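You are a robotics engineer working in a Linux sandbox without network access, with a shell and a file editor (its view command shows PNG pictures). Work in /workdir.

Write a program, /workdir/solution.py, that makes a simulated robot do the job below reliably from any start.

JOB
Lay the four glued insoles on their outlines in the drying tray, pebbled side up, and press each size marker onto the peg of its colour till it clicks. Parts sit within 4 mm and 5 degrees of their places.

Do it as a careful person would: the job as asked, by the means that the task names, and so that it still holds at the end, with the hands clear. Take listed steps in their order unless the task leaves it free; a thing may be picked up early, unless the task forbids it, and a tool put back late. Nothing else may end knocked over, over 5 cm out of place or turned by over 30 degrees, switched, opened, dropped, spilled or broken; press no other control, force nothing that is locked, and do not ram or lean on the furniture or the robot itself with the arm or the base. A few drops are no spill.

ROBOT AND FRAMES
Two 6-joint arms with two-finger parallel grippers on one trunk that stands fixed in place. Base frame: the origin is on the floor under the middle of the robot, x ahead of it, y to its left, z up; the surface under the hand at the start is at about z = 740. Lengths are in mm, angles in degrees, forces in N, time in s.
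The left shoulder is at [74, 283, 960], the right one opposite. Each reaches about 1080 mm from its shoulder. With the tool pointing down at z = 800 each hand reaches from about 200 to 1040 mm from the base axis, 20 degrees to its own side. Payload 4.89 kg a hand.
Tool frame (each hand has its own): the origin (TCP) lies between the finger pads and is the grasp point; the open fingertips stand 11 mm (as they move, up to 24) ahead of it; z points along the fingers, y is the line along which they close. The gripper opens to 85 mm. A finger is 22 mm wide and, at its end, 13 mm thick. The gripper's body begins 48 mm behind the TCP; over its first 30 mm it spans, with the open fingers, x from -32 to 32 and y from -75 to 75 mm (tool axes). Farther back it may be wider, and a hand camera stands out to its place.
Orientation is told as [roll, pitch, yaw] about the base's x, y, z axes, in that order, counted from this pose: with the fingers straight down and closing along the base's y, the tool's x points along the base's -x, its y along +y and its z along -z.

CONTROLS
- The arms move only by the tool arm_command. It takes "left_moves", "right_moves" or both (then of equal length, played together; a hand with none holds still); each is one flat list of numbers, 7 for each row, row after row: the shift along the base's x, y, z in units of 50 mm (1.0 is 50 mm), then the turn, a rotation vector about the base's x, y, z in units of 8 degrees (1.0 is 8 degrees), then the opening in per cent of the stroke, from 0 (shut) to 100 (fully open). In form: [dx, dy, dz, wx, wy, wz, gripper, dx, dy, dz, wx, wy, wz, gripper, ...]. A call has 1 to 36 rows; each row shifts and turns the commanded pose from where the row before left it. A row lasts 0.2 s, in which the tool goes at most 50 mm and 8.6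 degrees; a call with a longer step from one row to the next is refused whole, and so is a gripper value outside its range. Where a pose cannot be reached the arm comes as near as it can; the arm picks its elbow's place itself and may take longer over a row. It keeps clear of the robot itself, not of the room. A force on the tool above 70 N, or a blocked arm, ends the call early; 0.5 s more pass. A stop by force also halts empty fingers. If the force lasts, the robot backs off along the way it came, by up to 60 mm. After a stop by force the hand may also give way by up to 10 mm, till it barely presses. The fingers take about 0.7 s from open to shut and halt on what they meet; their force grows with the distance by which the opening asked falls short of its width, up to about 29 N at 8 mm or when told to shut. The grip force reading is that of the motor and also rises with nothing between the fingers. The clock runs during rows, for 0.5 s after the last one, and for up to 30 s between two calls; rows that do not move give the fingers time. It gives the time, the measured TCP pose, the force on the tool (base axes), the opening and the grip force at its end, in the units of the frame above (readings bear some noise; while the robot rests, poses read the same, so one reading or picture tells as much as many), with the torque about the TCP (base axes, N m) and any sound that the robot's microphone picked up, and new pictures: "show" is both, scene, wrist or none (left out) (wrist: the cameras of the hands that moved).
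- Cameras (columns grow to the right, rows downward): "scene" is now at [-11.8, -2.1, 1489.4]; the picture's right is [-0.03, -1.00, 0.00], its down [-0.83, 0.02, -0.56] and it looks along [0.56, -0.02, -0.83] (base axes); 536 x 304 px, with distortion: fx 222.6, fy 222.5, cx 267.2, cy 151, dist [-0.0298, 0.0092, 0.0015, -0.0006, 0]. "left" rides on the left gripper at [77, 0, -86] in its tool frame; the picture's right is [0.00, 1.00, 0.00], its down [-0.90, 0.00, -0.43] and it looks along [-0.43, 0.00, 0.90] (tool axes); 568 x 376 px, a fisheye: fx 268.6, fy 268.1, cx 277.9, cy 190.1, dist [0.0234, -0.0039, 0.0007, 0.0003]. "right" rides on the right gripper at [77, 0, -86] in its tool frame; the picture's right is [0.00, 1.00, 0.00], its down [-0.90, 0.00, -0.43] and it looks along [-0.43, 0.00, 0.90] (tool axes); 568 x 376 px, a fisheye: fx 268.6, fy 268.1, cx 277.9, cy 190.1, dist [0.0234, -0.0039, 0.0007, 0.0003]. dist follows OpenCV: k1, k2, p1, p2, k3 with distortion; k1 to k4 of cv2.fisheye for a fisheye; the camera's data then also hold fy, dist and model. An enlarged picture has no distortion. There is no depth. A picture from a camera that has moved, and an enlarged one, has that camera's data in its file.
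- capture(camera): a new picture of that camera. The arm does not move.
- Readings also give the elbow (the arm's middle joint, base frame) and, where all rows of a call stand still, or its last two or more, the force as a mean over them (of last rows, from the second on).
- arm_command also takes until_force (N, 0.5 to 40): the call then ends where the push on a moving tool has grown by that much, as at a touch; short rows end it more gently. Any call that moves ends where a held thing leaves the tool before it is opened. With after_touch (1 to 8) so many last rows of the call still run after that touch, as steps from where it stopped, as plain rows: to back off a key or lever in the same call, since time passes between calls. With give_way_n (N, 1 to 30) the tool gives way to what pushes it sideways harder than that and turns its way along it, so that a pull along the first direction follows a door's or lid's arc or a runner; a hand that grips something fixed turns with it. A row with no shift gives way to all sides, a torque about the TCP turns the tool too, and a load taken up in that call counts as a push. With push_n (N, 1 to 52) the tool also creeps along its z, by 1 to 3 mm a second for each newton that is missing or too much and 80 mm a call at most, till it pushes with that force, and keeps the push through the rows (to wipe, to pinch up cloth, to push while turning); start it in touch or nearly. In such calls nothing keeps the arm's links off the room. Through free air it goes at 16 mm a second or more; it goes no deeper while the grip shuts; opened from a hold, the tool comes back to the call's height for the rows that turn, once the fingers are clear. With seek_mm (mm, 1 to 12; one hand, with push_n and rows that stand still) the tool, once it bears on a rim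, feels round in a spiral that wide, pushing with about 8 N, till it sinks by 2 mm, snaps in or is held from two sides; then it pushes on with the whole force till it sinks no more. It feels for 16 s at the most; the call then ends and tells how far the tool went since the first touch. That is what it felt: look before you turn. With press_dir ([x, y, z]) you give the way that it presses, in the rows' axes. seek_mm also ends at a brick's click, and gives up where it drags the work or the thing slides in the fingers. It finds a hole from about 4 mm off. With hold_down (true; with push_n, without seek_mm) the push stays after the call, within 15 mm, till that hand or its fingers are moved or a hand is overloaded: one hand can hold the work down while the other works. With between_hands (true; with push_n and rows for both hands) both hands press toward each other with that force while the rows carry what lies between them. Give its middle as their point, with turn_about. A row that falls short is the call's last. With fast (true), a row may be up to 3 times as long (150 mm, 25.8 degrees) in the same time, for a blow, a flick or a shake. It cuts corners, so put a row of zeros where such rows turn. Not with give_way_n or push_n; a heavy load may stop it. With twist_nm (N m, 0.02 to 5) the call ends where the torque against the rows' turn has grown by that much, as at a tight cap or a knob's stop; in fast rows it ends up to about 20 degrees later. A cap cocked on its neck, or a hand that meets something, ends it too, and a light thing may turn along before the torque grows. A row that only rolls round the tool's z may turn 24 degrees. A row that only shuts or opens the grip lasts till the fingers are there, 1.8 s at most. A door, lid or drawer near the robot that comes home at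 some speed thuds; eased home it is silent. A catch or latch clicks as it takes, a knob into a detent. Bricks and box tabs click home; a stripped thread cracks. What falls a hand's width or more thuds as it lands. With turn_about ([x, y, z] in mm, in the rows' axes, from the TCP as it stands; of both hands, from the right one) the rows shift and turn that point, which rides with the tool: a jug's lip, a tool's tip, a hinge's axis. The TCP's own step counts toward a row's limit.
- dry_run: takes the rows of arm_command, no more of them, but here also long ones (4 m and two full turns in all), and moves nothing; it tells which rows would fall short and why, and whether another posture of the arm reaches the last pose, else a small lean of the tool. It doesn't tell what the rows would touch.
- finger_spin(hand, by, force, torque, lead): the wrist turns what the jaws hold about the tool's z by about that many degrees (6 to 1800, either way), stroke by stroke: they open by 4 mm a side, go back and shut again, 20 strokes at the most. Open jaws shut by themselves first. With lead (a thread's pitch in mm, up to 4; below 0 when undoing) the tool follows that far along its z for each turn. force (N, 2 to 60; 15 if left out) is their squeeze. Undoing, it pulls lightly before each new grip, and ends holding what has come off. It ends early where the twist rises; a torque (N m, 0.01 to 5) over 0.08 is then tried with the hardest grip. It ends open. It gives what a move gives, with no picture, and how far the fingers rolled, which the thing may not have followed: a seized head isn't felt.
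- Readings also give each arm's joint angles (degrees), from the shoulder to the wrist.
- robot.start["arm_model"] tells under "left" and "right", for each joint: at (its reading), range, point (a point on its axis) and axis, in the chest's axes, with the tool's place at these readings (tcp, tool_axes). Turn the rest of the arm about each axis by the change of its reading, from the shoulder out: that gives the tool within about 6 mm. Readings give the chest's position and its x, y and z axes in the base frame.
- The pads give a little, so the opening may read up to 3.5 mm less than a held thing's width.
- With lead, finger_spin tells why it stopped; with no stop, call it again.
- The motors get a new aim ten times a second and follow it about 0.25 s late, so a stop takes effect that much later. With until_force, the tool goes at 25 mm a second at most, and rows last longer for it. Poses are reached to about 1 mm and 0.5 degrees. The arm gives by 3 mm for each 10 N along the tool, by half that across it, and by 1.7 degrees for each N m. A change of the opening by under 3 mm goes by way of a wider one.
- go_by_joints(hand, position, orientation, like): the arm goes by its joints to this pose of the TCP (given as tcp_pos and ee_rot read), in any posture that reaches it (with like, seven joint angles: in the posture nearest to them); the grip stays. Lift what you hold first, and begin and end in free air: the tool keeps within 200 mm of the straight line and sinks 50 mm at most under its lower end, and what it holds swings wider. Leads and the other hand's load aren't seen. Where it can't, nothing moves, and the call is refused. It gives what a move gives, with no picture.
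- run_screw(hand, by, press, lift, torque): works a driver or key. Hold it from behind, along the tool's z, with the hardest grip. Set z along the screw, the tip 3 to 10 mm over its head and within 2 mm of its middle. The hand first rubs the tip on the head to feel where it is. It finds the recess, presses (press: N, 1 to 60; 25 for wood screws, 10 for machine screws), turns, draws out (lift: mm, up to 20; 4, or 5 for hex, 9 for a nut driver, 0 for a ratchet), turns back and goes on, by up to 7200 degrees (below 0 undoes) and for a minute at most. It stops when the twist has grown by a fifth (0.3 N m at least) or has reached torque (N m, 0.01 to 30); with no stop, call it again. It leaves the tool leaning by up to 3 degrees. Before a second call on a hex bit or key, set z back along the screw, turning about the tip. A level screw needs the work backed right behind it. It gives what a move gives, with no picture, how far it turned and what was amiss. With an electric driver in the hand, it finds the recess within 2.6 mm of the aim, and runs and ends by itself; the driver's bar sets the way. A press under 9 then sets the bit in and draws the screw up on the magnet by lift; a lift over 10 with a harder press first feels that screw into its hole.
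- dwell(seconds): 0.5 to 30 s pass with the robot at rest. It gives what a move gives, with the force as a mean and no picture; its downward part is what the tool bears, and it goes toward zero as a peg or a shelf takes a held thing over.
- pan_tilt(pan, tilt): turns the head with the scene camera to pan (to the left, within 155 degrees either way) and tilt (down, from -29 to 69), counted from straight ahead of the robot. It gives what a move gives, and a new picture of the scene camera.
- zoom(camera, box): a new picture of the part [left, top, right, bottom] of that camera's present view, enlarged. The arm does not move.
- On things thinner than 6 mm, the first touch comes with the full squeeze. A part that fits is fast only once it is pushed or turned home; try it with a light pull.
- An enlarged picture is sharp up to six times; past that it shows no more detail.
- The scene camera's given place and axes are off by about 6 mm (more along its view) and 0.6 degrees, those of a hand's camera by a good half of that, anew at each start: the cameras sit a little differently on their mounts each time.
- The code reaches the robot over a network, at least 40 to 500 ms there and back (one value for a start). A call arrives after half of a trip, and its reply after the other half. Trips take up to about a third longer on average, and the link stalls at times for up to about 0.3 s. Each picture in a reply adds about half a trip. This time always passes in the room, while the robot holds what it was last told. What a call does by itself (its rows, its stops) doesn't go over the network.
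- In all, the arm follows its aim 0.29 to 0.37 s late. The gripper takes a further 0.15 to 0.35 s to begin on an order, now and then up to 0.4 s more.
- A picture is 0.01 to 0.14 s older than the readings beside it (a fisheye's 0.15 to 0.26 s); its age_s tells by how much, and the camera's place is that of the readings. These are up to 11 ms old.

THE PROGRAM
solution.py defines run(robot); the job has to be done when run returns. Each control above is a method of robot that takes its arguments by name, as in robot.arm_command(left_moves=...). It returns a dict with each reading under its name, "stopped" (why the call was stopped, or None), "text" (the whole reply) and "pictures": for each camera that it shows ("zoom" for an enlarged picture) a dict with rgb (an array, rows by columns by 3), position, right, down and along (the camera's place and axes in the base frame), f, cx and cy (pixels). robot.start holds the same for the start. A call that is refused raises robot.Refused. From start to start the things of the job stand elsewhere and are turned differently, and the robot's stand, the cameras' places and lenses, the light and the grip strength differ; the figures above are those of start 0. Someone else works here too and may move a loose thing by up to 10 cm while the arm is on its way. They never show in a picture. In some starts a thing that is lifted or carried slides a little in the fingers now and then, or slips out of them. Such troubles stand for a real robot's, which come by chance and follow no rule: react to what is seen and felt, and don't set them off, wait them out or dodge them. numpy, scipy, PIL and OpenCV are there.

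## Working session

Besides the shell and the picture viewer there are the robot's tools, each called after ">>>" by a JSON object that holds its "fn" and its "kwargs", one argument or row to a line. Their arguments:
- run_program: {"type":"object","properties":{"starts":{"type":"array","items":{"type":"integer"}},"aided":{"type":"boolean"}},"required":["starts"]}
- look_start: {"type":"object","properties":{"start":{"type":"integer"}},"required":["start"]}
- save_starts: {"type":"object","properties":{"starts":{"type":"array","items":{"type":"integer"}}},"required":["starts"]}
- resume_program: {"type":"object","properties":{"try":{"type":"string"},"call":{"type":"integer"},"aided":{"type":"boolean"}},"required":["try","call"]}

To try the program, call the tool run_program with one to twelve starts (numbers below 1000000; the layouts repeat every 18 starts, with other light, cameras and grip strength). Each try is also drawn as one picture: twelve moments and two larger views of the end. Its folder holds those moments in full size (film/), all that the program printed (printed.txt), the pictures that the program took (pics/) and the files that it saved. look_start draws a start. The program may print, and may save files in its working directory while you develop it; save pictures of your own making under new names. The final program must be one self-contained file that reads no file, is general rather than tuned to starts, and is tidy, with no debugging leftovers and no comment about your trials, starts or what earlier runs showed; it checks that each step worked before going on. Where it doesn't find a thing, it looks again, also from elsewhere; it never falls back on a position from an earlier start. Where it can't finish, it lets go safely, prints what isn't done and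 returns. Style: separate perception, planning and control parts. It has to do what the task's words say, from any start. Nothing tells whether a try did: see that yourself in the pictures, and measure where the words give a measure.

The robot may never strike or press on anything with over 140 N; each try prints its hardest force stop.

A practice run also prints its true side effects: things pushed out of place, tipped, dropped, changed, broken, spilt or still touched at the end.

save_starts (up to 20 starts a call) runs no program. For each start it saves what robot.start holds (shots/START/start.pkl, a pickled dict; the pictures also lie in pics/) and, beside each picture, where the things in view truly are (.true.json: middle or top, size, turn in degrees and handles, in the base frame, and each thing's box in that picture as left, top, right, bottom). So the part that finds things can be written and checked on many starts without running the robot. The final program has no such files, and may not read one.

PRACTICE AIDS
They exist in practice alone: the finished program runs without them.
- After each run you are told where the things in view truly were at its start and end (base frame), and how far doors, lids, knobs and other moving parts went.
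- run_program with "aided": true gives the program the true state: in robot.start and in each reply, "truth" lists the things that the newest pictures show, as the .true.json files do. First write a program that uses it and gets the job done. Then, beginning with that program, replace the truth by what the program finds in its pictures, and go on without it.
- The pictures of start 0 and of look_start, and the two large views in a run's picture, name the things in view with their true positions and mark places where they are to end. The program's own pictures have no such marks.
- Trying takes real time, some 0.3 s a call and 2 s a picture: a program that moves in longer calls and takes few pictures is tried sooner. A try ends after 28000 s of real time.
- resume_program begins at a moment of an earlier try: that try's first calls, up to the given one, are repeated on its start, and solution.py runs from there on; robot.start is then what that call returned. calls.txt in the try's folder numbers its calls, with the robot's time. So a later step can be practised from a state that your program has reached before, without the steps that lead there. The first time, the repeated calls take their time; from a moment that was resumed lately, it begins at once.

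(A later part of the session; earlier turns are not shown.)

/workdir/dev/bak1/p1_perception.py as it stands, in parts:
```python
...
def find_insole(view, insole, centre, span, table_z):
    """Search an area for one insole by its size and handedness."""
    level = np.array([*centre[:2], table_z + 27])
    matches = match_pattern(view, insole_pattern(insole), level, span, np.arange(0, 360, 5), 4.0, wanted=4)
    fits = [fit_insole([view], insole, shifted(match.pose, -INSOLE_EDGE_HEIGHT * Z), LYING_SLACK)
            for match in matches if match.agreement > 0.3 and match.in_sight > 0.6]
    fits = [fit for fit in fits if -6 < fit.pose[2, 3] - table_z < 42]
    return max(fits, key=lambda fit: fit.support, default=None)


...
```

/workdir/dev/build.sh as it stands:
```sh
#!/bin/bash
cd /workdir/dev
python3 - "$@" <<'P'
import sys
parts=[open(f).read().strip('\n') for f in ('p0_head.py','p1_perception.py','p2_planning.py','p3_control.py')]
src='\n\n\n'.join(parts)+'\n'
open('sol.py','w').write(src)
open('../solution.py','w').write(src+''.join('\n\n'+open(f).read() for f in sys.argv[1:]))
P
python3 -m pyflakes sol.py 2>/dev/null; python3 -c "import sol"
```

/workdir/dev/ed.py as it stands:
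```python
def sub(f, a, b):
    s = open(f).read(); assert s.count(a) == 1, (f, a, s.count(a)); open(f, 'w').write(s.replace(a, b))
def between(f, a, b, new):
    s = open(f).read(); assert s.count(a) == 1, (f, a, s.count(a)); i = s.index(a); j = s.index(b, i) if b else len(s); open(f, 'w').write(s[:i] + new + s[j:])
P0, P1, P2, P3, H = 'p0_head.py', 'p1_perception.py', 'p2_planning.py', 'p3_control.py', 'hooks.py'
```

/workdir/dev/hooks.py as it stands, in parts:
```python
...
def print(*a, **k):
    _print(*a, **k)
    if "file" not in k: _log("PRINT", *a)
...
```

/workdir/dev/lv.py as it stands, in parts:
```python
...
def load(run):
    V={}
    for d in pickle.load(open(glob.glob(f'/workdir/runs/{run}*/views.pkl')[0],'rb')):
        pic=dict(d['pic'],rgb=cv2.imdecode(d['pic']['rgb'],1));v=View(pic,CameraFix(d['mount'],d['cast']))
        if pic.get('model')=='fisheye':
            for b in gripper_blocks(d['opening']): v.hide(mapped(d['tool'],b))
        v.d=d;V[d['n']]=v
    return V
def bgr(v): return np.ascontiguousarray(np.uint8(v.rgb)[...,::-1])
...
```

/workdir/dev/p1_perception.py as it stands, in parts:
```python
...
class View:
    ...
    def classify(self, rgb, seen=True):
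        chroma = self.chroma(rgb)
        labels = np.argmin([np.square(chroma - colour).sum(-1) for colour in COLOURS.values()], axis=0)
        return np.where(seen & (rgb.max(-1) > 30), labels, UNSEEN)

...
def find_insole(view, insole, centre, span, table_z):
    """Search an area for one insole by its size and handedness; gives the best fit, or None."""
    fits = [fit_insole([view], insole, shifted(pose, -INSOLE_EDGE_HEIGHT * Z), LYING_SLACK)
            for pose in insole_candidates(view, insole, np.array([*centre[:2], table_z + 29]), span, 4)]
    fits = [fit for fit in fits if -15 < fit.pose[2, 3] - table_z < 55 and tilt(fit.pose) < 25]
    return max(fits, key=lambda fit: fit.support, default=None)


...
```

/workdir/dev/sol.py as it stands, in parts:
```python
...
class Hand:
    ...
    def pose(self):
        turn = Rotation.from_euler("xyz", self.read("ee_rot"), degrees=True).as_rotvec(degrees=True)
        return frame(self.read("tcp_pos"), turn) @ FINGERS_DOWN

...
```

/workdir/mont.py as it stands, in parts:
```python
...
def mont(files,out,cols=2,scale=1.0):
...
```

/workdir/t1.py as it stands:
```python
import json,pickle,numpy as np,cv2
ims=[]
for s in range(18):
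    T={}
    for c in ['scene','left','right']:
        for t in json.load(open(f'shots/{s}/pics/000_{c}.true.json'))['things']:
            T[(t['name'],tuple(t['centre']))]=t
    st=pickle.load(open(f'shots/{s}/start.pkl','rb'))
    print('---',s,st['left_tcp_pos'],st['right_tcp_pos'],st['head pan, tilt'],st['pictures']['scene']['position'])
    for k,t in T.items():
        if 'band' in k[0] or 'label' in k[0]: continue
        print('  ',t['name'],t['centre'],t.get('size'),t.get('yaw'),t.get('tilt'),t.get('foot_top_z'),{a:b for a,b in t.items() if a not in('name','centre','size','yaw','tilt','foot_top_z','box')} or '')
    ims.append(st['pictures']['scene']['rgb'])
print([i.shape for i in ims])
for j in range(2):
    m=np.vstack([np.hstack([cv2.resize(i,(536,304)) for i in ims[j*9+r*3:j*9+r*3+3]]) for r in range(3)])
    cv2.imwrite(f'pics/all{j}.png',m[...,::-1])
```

View /workdir/start0/pics/000_scene.png

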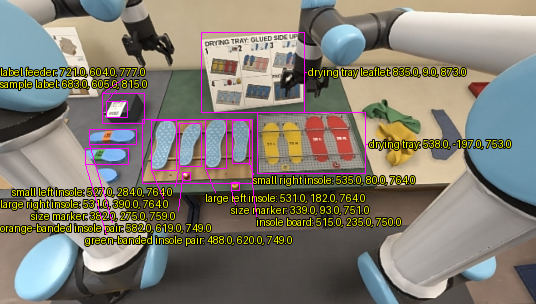

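```bash
cd /workdir; ls runs; cat dev/t_stack.py; cat dev/t_head.py; cat mont.py; ls shots; ls shots/1 shots/1/pics
```

```text
002_start1
003_start0
004_start0
005_start0
006_start0
006_start1
006_start8
008_start0
009_start0
009_start1
010_start1
011_start12
011_start14
011_start2
011_start5
011_start8
012_start12
013_start12
from lv import *
C=load('011_start12')
for n in (41,93,100,103,106,109,112):
    v=C[n]
    for ins in INSOLES:
        t=time.time();f=find_insole(v,ins,np.array([565,185 if n<109 else -246,748.]),(250,310),740)
        print(n,ins.name,f and (pr(f.pose),round(f.support,2)),round(time.time()-t,2))
import pickle,sys,time,json,glob
from sol import *
np.set_printoptions(precision=1,suppress=True,linewidth=200)
for s in list(range(0,38,3))+[31,37]:
    st=pickle.load(open(f'../shots/{s}/start.pkl','rb'));T=json.load(open(glob.glob(f'../shots/{s}/pics/*scene*.true.json')[0]))['things']
    g=lambda n:[x for x in T if x['name']==n][0]
    t=time.time();view=View(st['pictures']['scene'],CameraFix());ahead=np.array([520,0,740])
    tray=match_anywhere(view,TRAY_PATTERN,ahead+6*Z,(280,600));view.cast=floor_cast(view,tray.pose)
    board=match_anywhere(view,BOARD_PATTERN,ahead+8*Z,(280,600))
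    print(s,'tray',(origin(tray.pose)-g('drying tray')['centre'])[:2],round(wrapped(heading(tray.pose)-g('drying tray')['yaw']),1),round(tray.agreement,2),'board',(origin(board.pose)-g('insole board')['centre'])[:2],round((heading(board.pose)-g('insole board')['yaw']+90)%180-90,1),round(board.agreement,2),np.round(view.cast*100),round(time.time()-t,1))
import sys,cv2,numpy as np
def mont(files,out,cols=2,scale=1.0):
    ims=[cv2.imread(f) if isinstance(f,str) else f for f in files]
    ims=[cv2.resize(i,None,fx=scale,fy=scale,interpolation=cv2.INTER_CUBIC if scale>1 else cv2.INTER_AREA) for i in ims]
    h=max(i.shape[0] for i in ims);w=max(i.shape[1] for i in ims)
    rows=(len(ims)+cols-1)//cols
    M=np.zeros((rows*h,cols*w,3),np.uint8)
    for k,i in enumerate(ims):
        M[k//cols*h:k//cols*h+i.shape[0],k%cols*w:k%cols*w+i.shape[1]]=i
        if isinstance(files[k],str): cv2.putText(M,files[k].split('/')[-1][:-4],(k%cols*w+3,k//cols*h+14),0,0.45,(0,255,255),1)
    cv2.imwrite(out,M)
if __name__=='__main__':
    mont(sys.argv[4:],sys.argv[1],int(sys.argv[2]),float(sys.argv[3]))
0
1
10
11
12
13
14
15
16
17
18
19
2
20
21
22
23
24
25
26
27
28
29
3
30
31
32
33
34
35
36
37
4
5
6
7
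8
9
shots/1:
pics
start.pkl

shots/1/pics:
000_left.json
000_left.png
000_left.true.json
000_right.json
000_right.png
000_right.true.json
000_scene.json
000_scene.png
000_scene.true.json
```

```bash
cd /workdir/dev; mkdir -p bak2; cp p?_*.py hooks.py bak2/; cat > /tmp/e.py <<'E'
from ed import *
sub(P1,"-15 < fit.pose[2, 3] - table_z < 55","-6 < fit.pose[2, 3] - table_z < 42")
E
PYTHONPATH=. python3 /tmp/e.py; ./build.sh; python3 t_stack.py; python3 lv.py 011_start12 41 93 100 103 106 109 112
```

```text
41 small right insole ('(598.3 -129.6 745.0 | -87.9 t1.1)', np.float64(0.99)) 0.8
41 small left insole ('(565.4 233.8 761.4 | -91.8 t1.9)', np.float64(1.0)) 0.79
41 large left insole ('(569.8 133.2 760.6 | -88.4 t1.4)', np.float64(1.0)) 0.8
41 large right insole ('(571.1 338.7 760.8 | -88.8 t1.6)', np.float64(0.99)) 0.81
93 small right insole ('(551.3 324.5 763.2 | 80.7 t10.0)', np.float64(0.44)) 0.86
93 small left insole ('(573.2 154.9 764.4 | -92.6 t0.9)', np.float64(0.99)) 0.82
93 large left insole ('(560.5 131.9 773.9 | -88.4 t6.2)', np.float64(0.66)) 0.92
93 large right insole ('(571.5 338.9 760.4 | -88.8 t1.5)', np.float64(0.99)) 0.72
100 small right insole ('(562.8 328.8 764.9 | 82.1 t9.3)', np.float64(0.38)) 1.01
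100 small left insole ('(579.5 153.6 770.1 | -92.5 t0.7)', np.float64(0.94)) 0.91
100 large left insole ('(580.0 133.5 766.7 | -89.2 t4.6)', np.float64(0.65)) 1.08
100 large right insole ('(579.2 339.4 761.1 | -89.0 t2.4)', np.float64(0.98)) 0.89
103 small right insole ('(577.2 321.1 778.7 | -90.3 t7.5)', np.float64(0.83)) 0.92
103 small left insole ('(579.3 152.8 769.2 | -92.3 t0.9)', np.float64(1.0)) 0.86
103 large left insole ('(579.5 131.4 762.9 | -88.3 t2.3)', np.float64(0.71)) 0.87
103 large right insole ('(578.3 341.1 757.9 | -90.3 t2.5)', np.float64(0.99)) 0.84
106 small right insole ('(563.3 149.2 764.0 | 97.8 t11.5)', np.float64(0.44)) 0.99
106 small left insole ('(580.8 153.0 767.7 | -92.0 t2.5)', np.float64(0.86)) 0.93
106 large left insole ('(577.9 142.9 772.2 | -88.1 t20.1)', np.float64(0.57)) 1.0
106 large right insole ('(579.5 339.1 763.3 | -88.7 t0.6)', np.float64(1.0)) 0.89
109 small right insole ('(590.7 -186.9 755.5 | -90.7 t0.9)', np.float64(1.0)) 0.84
109 small left insole ('(588.8 -195.2 779.0 | -91.4 t22.8)', np.float64(0.41)) 0.93
109 large left insole ('(558.4 -190.7 765.0 | -85.7 t16.1)', np.float64(0.37)) 0.88
109 large right insole ('(547.2 -204.7 779.6 | 99.2 t13.0)', np.float64(0.38)) 0.91
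112 small right insole ('(591.6 -186.7 754.7 | -90.6 t0.7)', np.float64(0.99)) 0.7
112 small left insole None 1.05
112 large left insole ('(602.6 -192.8 755.0 | -87.1 t17.5)', np.float64(0.44)) 0.91
112 large right insole None 0.88
```

View /workdir/pics/a.png

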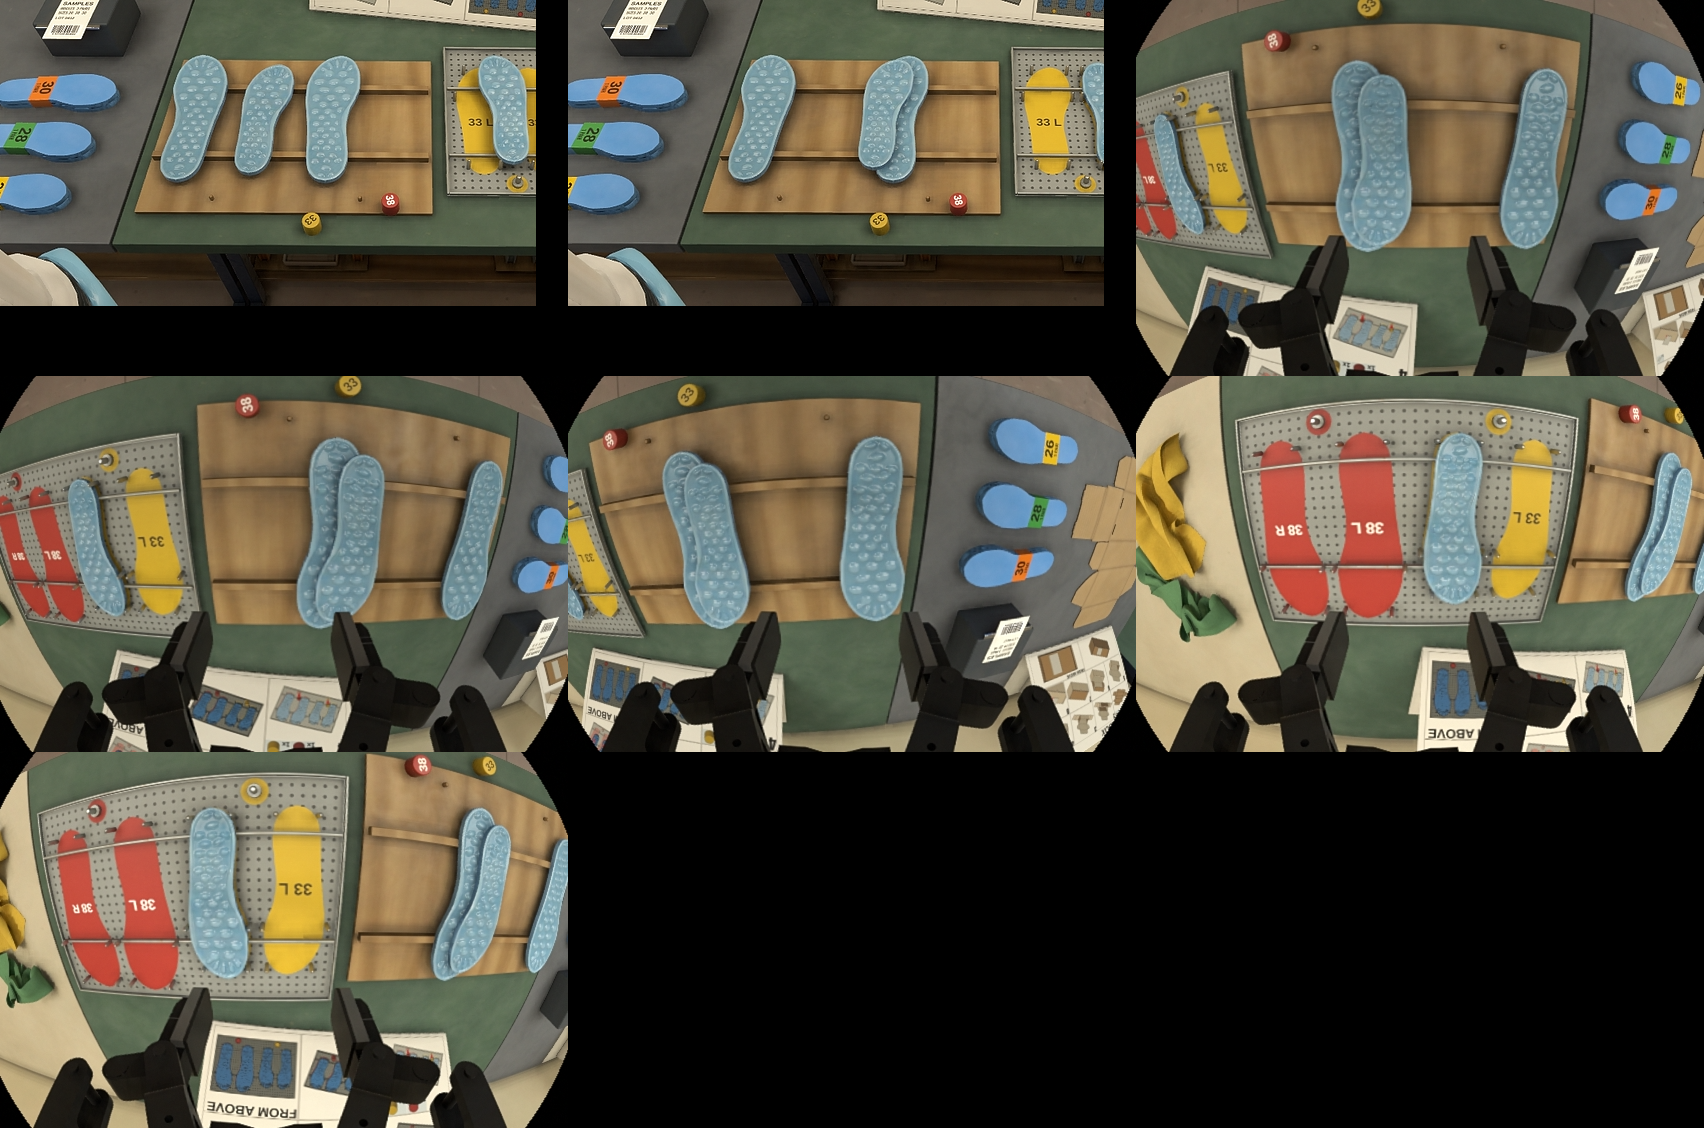

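```bash
cd /workdir/dev; cat > /tmp/t.py <<'E'
from lv import *
A=load('011_start14');B=load('011_start8');C=load('011_start2');D=load('011_start5')
print(sorted(A),sorted(B))
PAL=np.uint8([(160,160,160),(255,150,0),(0,140,0),(40,110,170),(0,255,255),(0,0,255),(0,0,0)])
ims=[]
for v in (A[196],A[166],B[157],B[163],C[44],C[107],D[45],D[96]):
    print(v.d['n'],v.rgb.shape,v.cast)
    ims+=[bgr(v),PAL[v.classify(cv2.GaussianBlur(v.rgb,(0,0),1.2))]]
mont(ims,'/workdir/pics/a.png',4,0.8)
E
PYTHONPATH=. python3 /tmp/t.py; grep -n "marker" ../runs/011_start14/log.txt | cut -c1-260 | head -30
```

```text
8:[4|11] search 4 {'yellow marker': '(424.0 -188.5 755.0 | 0.0 t0.0)', 'red marker': '(364.0 139.5 755.0 | 0.0 t0.0)'}
13:[5|11] search 5 {'yellow marker': '(424.0 -188.5 755.0 | 0.0 t0.0)', 'red marker': '(364.0 139.5 755.0 | 0.0 t0.0)'}
51:[24|67] search 24 {'yellow marker': '(424.0 -188.5 755.0 | 0.0 t0.0)', 'red marker': '(364.0 139.5 755.0 | 0.0 t0.0)', 'small right insole': '(534.6 -119.1 760.8 | -91.4 t3.5)', 'small left insole': '(526.7 83.3 766.9 | -91.9 t4.5)', 'large left insole': '(
208:[154|361]  marker [147, 150, 154] (418.9 -195.3 751.5 | 0.0 t0.0) [0. 0. 1.] 0.49 [(0.92, 1), (0.92, 1), (0.91, 1)] true[419.0, -196.0, 751.0] y15.0 t0 z[740.0, 762.0]
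209:[155|361] PLAN yellow marker right (418.9 -195.3 768.5 | y90.0 l0.0,-0.0) -> (660.8 -554.2 780.0 | y2.9 l0.0,-0.0) w24.0 o42.0 True
213:[160|378]  marker again 160 (418.2 -195.2 751.5 | 0.0 t0.0) 0.21 true[419.0, -196.0, 751.0] y15.0 t0 z[740.0, 762.0]
237:[191|450]  marker [184, 187, 191] (357.5 132.3 755.4 | -178.6 t22.4) [-0.4 -0.   0.9] 0.47 [(0.95, 1), (0.7, 1), (0.91, 1)] true[358.0, 132.0, 755.0] y46.0 t23 z[738.0, 771.0]
238:[192|450] PLAN red marker right (352.4 132.2 775.7 | y1.4 l0.3,-12.4) -> (520.9 -112.4 779.7 | y1.5 l-0.3,10.0) w24.0 o42.0 False
242:[196|460]  marker again 196 (357.4 132.8 754.9 | -178.6 t22.4) 1.84 true[358.0, 132.0, 755.0] y46.0 t23 z[738.0, 771.0]
243:[196|460] PRINT red marker: it has moved
247:[200|473] search 200 {'red marker': '(363.0 140.0 755.0 | 0.0 t0.0)'}
256:[216|512]  marker [209, 212, 216] (357.6 132.5 755.2 | -178.1 t22.6) [-0.4 -0.   0.9] 0.51 [(0.96, 1), (0.7, 1), (0.91, 1)] true[358.0, 132.0, 755.0] y46.0 t23 z[738.0, 771.0]
257:[217|512] PLAN red marker right (352.3 132.3 775.5 | y1.9 l0.4,-12.6) -> (517.0 -115.5 779.7 | y-0.0 l0.0,10.0) w24.0 o42.0 False
261:[221|522]  marker again 221 (357.5 132.9 754.8 | -178.1 t22.6) 1.99 true[358.0, 132.0, 755.0] y46.0 t23 z[738.0, 771.0]
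262:[221|522] PRINT red marker: it has moved
266:[225|535] search 225 {'red marker': '(363.0 140.0 755.0 | 0.0 t0.0)'}
275:[241|574]  marker [234, 237, 241] (357.7 132.5 755.3 | -177.7 t22.5) [-0.4 -0.   0.9] 0.48 [(0.96, 1), (0.7, 1), (0.91, 1)] true[358.0, 132.0, 755.0] y46.0 t23 z[738.0, 771.0]
276:[242|574] PLAN red marker right (352.5 132.3 775.6 | y2.3 l0.5,-12.5) -> (517.0 -115.5 779.7 | y-0.0 l0.0,10.0) w24.0 o42.0 False
280:[246|584]  marker again 246 (357.7 132.9 754.9 | -177.7 t22.5) 1.87 true[358.0, 132.0, 755.0] y46.0 t23 z[738.0, 771.0]
281:[246|584] PRINT red marker: it has moved
285:[250|597] search 250 {'red marker': '(364.5 138.0 755.0 | 0.0 t0.0)'}
294:[266|634]  marker [259, 262, 266] (357.6 132.5 755.3 | -177.2 t22.9) [-0.4 -0.   0.9] 0.58 [(0.96, 1), (0.7, 1), (0.9, 1)] true[358.0, 132.0, 755.0] y46.0 t23 z[738.0, 771.0]
295:[267|634] PLAN red marker right (352.2 132.2 775.5 | y2.8 l0.6,-12.9) -> (517.0 -115.5 779.7 | y-0.0 l0.0,10.0) w24.0 o42.0 False
299:[271|644]  marker again 271 (357.6 133.0 754.9 | -177.2 t22.9) 1.88 true[358.0, 132.0, 755.0] y46.0 t23 z[738.0, 771.0]
300:[271|644] PRINT red marker: it has moved
304:[275|656] search 275 {'red marker': '(363.0 140.0 755.0 | 0.0 t0.0)'}
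313:[291|694]  marker [284, 287, 291] (357.6 132.4 755.2 | -177.8 t22.7) [-0.4 -0.   0.9] 0.53 [(0.95, 1), (0.7, 1), (0.91, 1)] true[358.0, 132.0, 755.0] y46.0 t23 z[738.0, 771.0]
314:[292|694] PLAN red marker right (352.3 132.2 775.5 | y2.2 l0.5,-12.7) -> (517.0 -115.5 779.7 | y-0.0 l0.0,10.0) w24.0 o42.0 False
318:[296|705]  marker again 296 (357.7 132.9 754.9 | -177.8 t22.7) 1.92 true[358.0, 132.0, 755.0] y46.0 t23 z[738.0, 771.0]
319:[296|705] PRINT red marker: it has movedTraceback (most recent call last):
  File "/tmp/t.py", line 1, in <module>
    from lv import *
  File "/workdir/dev/lv.py", line 3, in <module>
    from sol import *
  File "/workdir/dev/sol.py", line 11, in <module>
    import cv2
ModuleNotFoundError: No module named 'cv2'
```

View /workdir/pics/a.png

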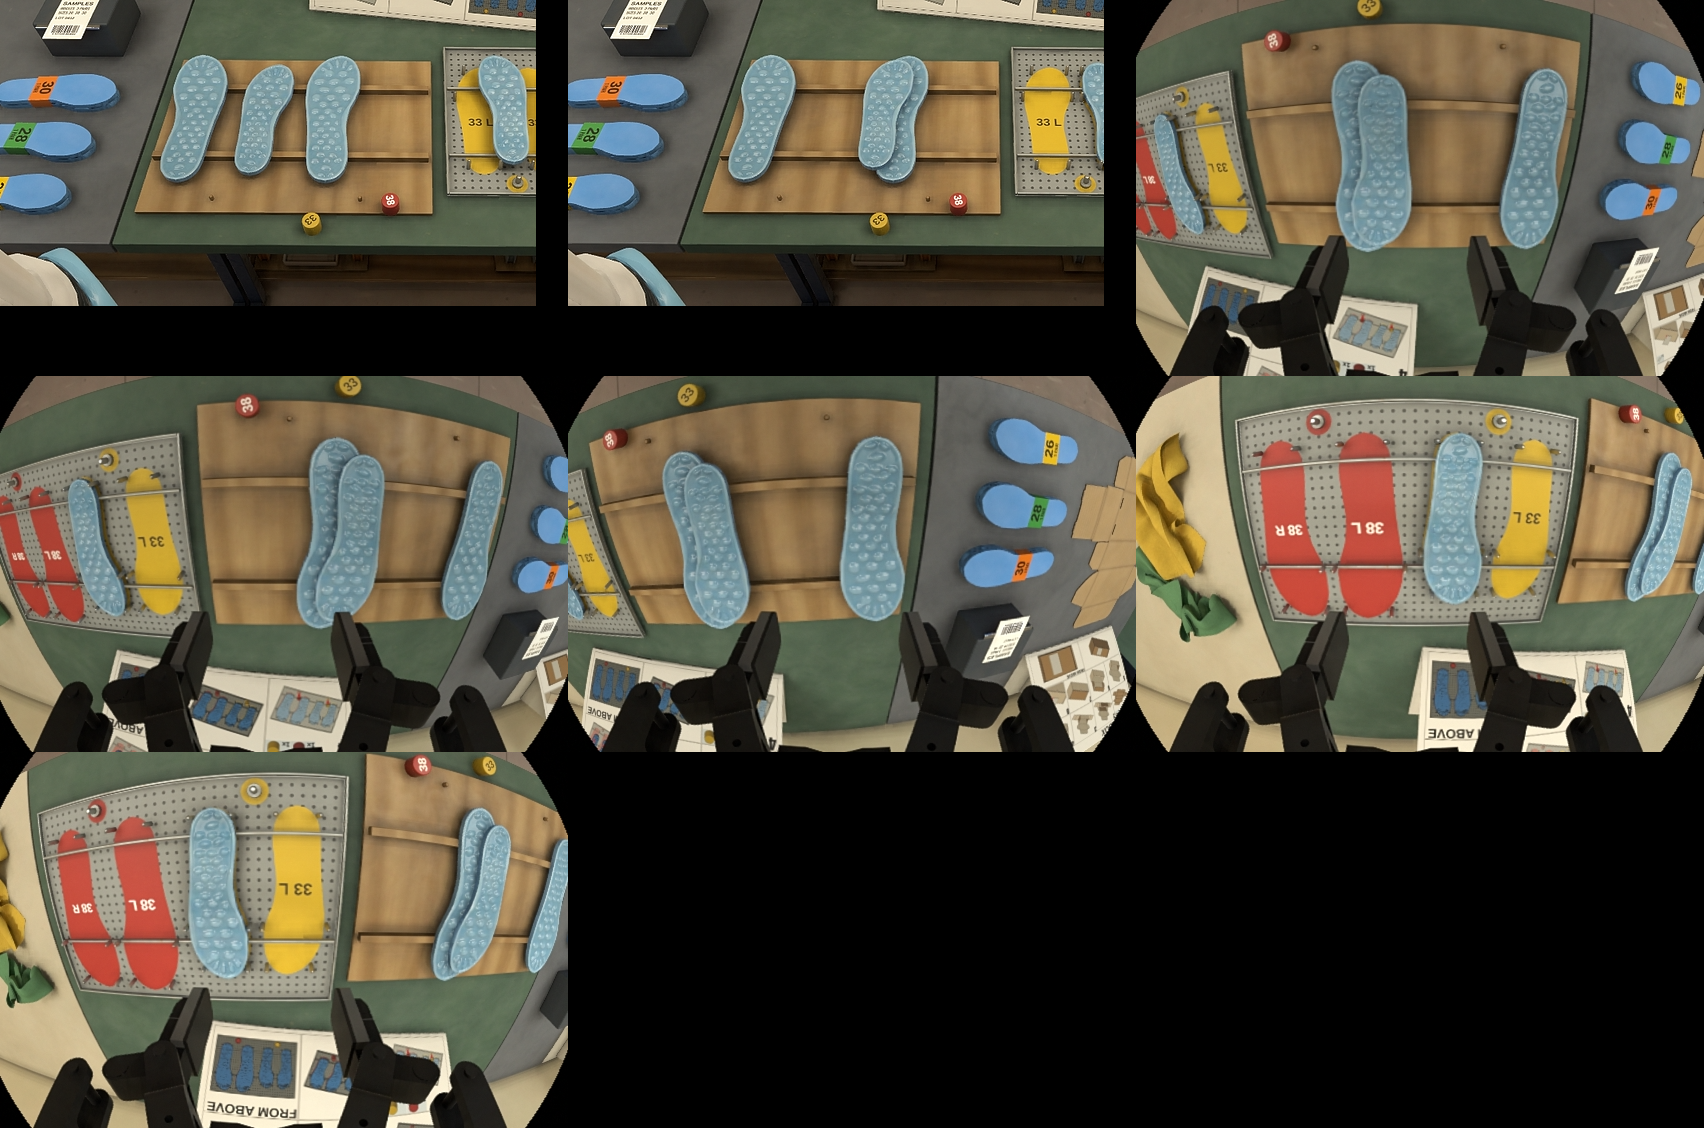

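```bash
cd /workdir/dev; cp /tmp/t.py t1.py; python3 t1.py
```

```text
[4, 5, 9, 12, 15, 18, 21, 24, 27, 30, 35, 41, 43, 50, 53, 56, 59, 64, 70, 72, 79, 82, 85, 88, 93, 99, 101, 108, 111, 114, 117, 123, 129, 131, 138, 141, 144, 147, 150, 154, 160, 166, 167, 169, 177, 178, 181, 184, 187, 191, 196, 200, 203, 206, 209, 212, 216, 221, 225, 228, 231, 234, 237, 241, 246, 250, 253, 256, 259, 262, 266, 271, 275, 278, 281, 284, 287, 291, 296, 300, 303, 306, 309, 312, 316, 321, 325, 328, 331, 334, 337, 341, 346, 350, 353, 356, 359, 362, 366, 371] [4, 8, 11, 14, 17, 20, 23, 26, 31, 36, 38, 44, 47, 50, 53, 58, 63, 65, 71, 74, 77, 80, 85, 90, 92, 98, 101, 104, 107, 112, 118, 120, 126, 129, 132, 135, 138, 142, 147, 157, 160, 163, 166, 169, 172, 175, 178, 181, 184, 187, 190, 193, 196, 199, 202, 205, 208, 211, 214, 217]
196 (568, 568, 3) [ 0.04 -0.1 ]
166 (568, 568, 3) [ 0.04 -0.1 ]
157 (306, 536, 3) [-0.01 -0.01]
163 (376, 568, 3) [ 0.01 -0.06]
44 (568, 568, 3) [ 0.04 -0.06]
107 (568, 568, 3) [ 0.04 -0.06]
45 (568, 568, 3) [ 0.02 -0.04]
96 (568, 568, 3) [ 0.02 -0.04]
```

View /workdir/pics/a.png

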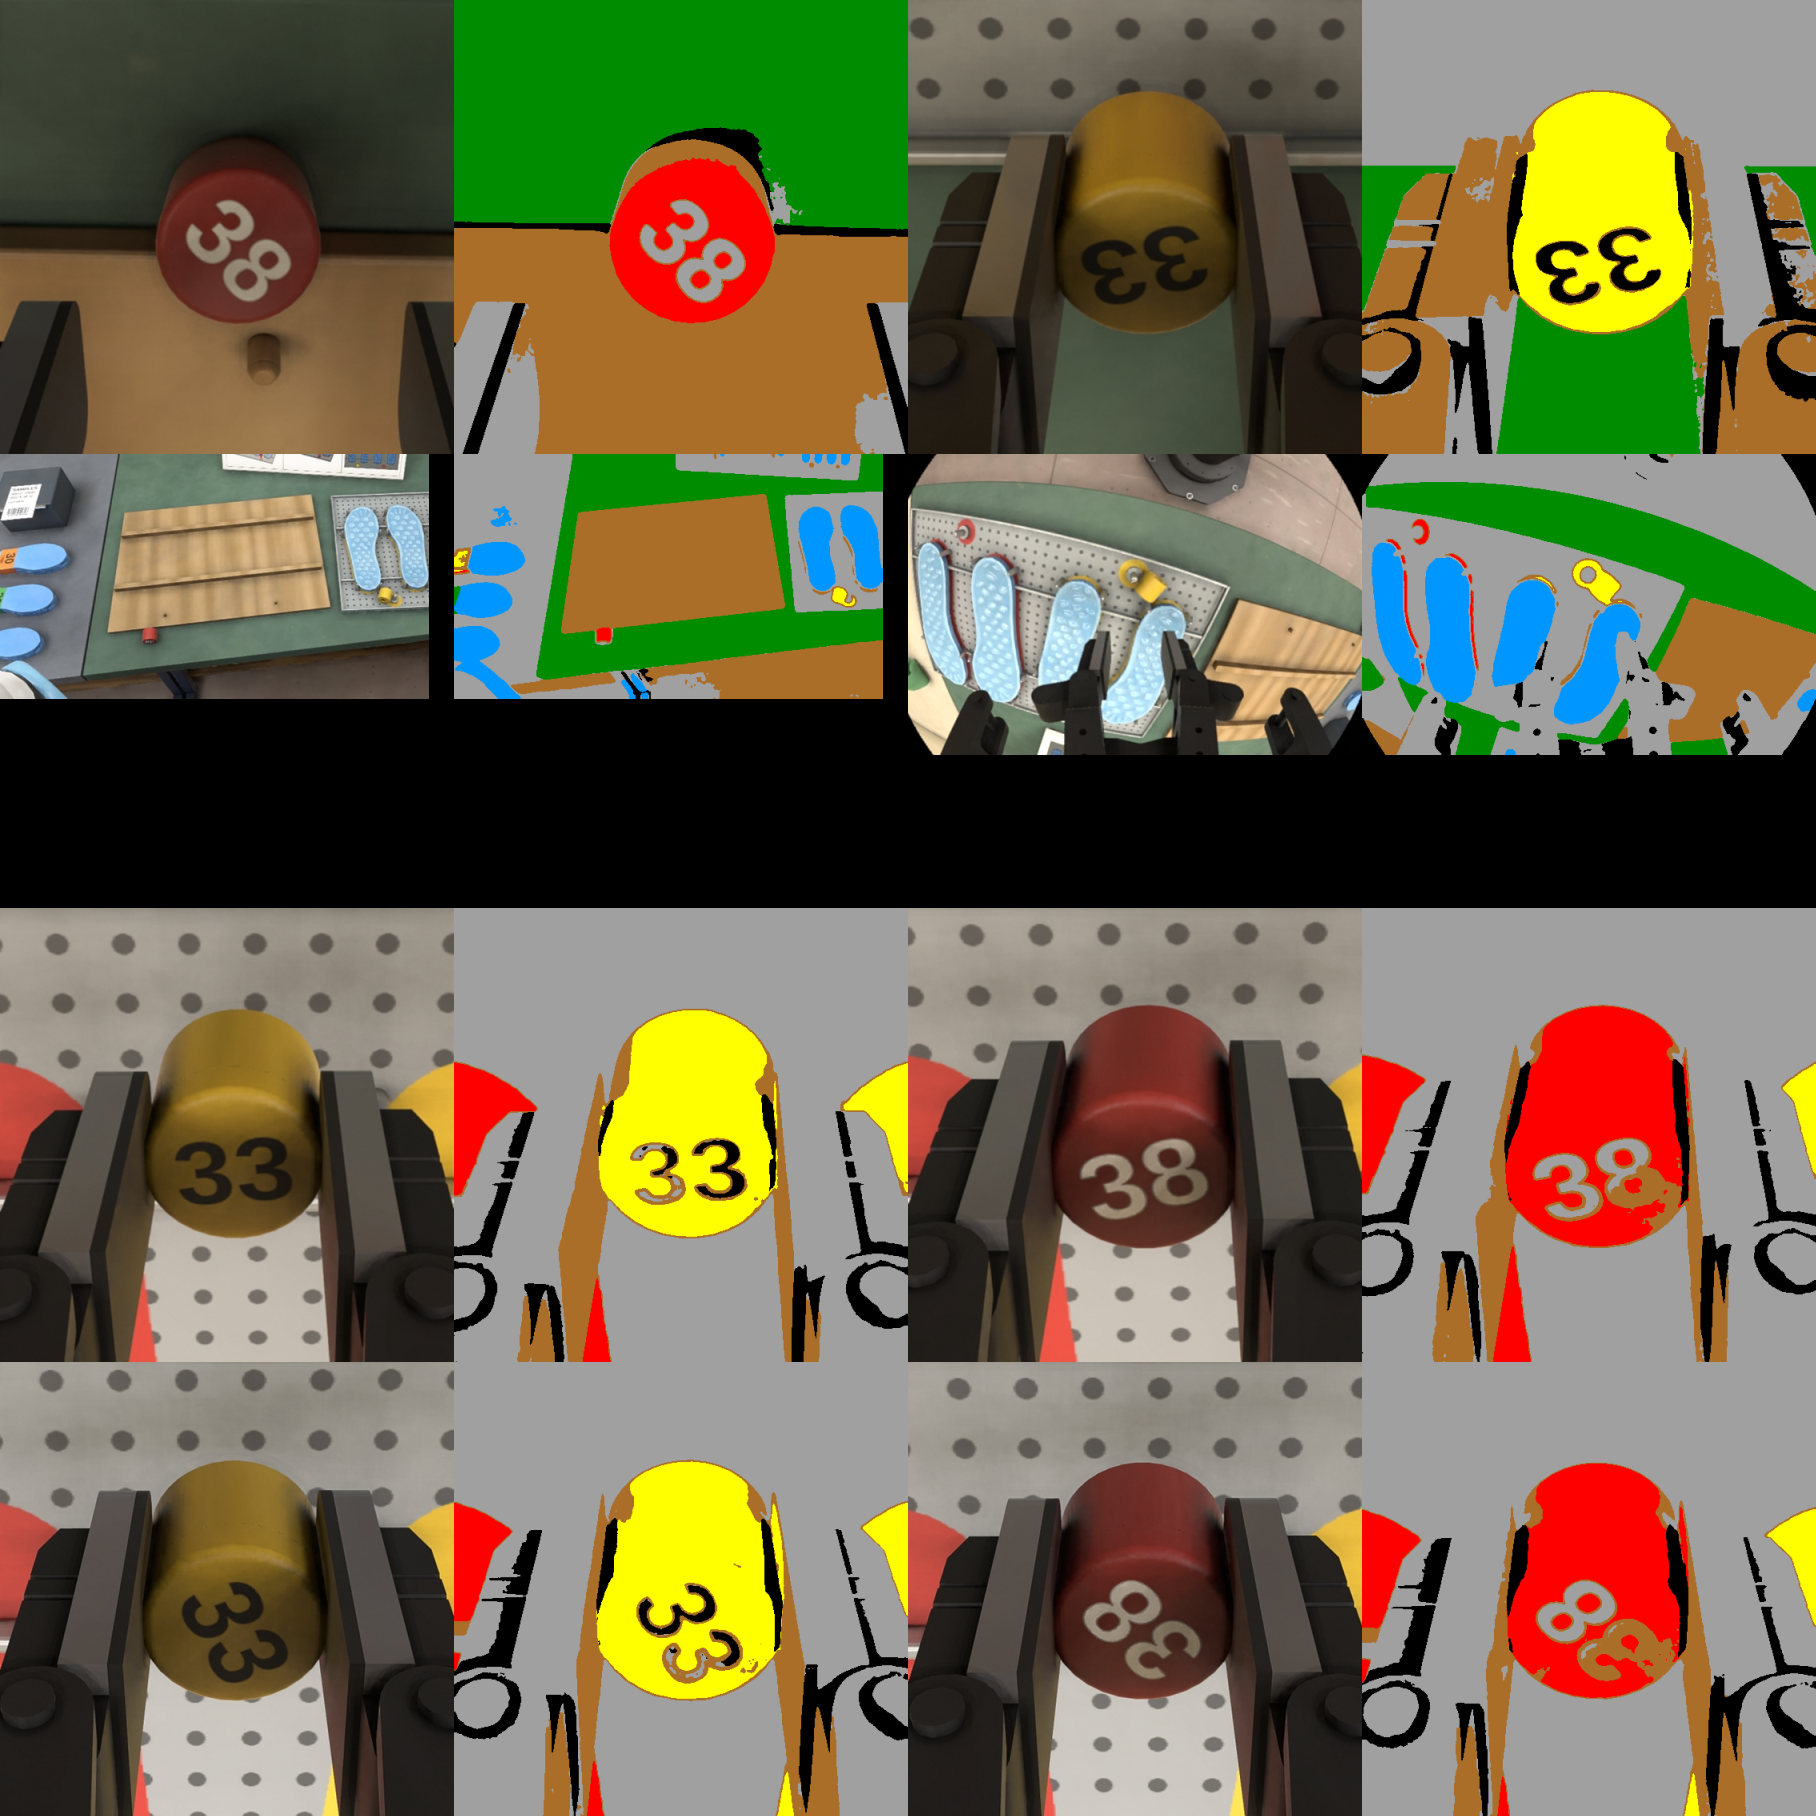

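```bash
cd /workdir; grep -h "HEARD\|STOP\|SEEK" runs/0{06,08,09,10,11,12,13}*/log.txt | sed 's/^\[[0-9|]*\] //' | cut -c1-250 | sort | uniq -c | sort -rn | head -40
```

```text
      7 HEARD snap
      3 STOP stopped in row 3 (right hand): it sank and bears again, or is held from two sides; the commanded pose is now the measured one
      3 HEARD pop
      2 STOP stopped in row 10 (right hand): the held thing left the tool; the commanded pose is now the measured one
      2 SEEK ['chest position: [-0.1, 0.3, 960.1]', 'chest axes: [[1.0, 0.0, 0.0002], [0.0, 1.0, -0.0001], [-0.0002, 0.0001, 1.0]]', 'head pan, tilt: [-6.2, 53.7]']
      1 STOP stopped in row 28 (right hand): the held thing left the tool; the commanded pose is now the measured one
      1 STOP stopped in row 24 (right hand): the held thing left the tool; the commanded pose is now the measured one
      1 STOP stopped in row 14 (right hand): the held thing left the tool; the commanded pose is now the measured one
      1 SEEK ['head pan, tilt: [-2.9, 54.9]', 'heard: snap', 'stopped in row 3 (right hand): it sank and bears again, or is held from two sides; the commanded pose is now the measured one']
      1 SEEK ['chest position: [0.0, 0.2, 960.1]', 'chest axes: [[1.0, 0.0, 0.0001], [0.0, 1.0, 0.0], [-0.0001, 0.0, 1.0]]', 'head pan, tilt: [-6.2, 53.7]']
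      1 SEEK ['chest position: [-0.1, 0.3, 960.1]', 'chest axes: [[1.0, 0.0, 0.0001], [0.0, 1.0, -0.0001], [-0.0001, 0.0001, 1.0]]', 'head pan, tilt: [-6.2, 53.7]']
      1 SEEK ['chest position: [-0.1, 0.2, 960.1]', 'chest axes: [[1.0, 0.0, 0.0001], [0.0, 1.0, 0.0], [-0.0001, 0.0, 1.0]]', 'head pan, tilt: [-6.2, 53.7]']
      1 SEEK ['chest axes: [[1.0, 0.0001, 0.0], [-0.0001, 1.0, 0.0], [0.0, 0.0, 1.0]]', 'head pan, tilt: [-12.3, 52.0]', 'stopped in row 3 (right hand): it sank and bears again, or is held from two sides; the commanded pose is now the measured one']
      1 SEEK ['chest axes: [[1.0, 0.0, 0.0], [0.0, 1.0, -0.0001], [0.0, 0.0001, 1.0]]', 'head pan, tilt: [-6.2, 53.7]', 'stopped in row 3 (right hand): it sank and bears again, or is held from two sides; the commanded pose is now the measured one']
      1 HEARD thudgrep: runs/006*/log.txt: No such file or directory
grep: runs/010*/log.txt: No such file or directory
grep: runs/012*/log.txt: No such file or directory
grep: runs/013*/log.txt: No such file or directory
```

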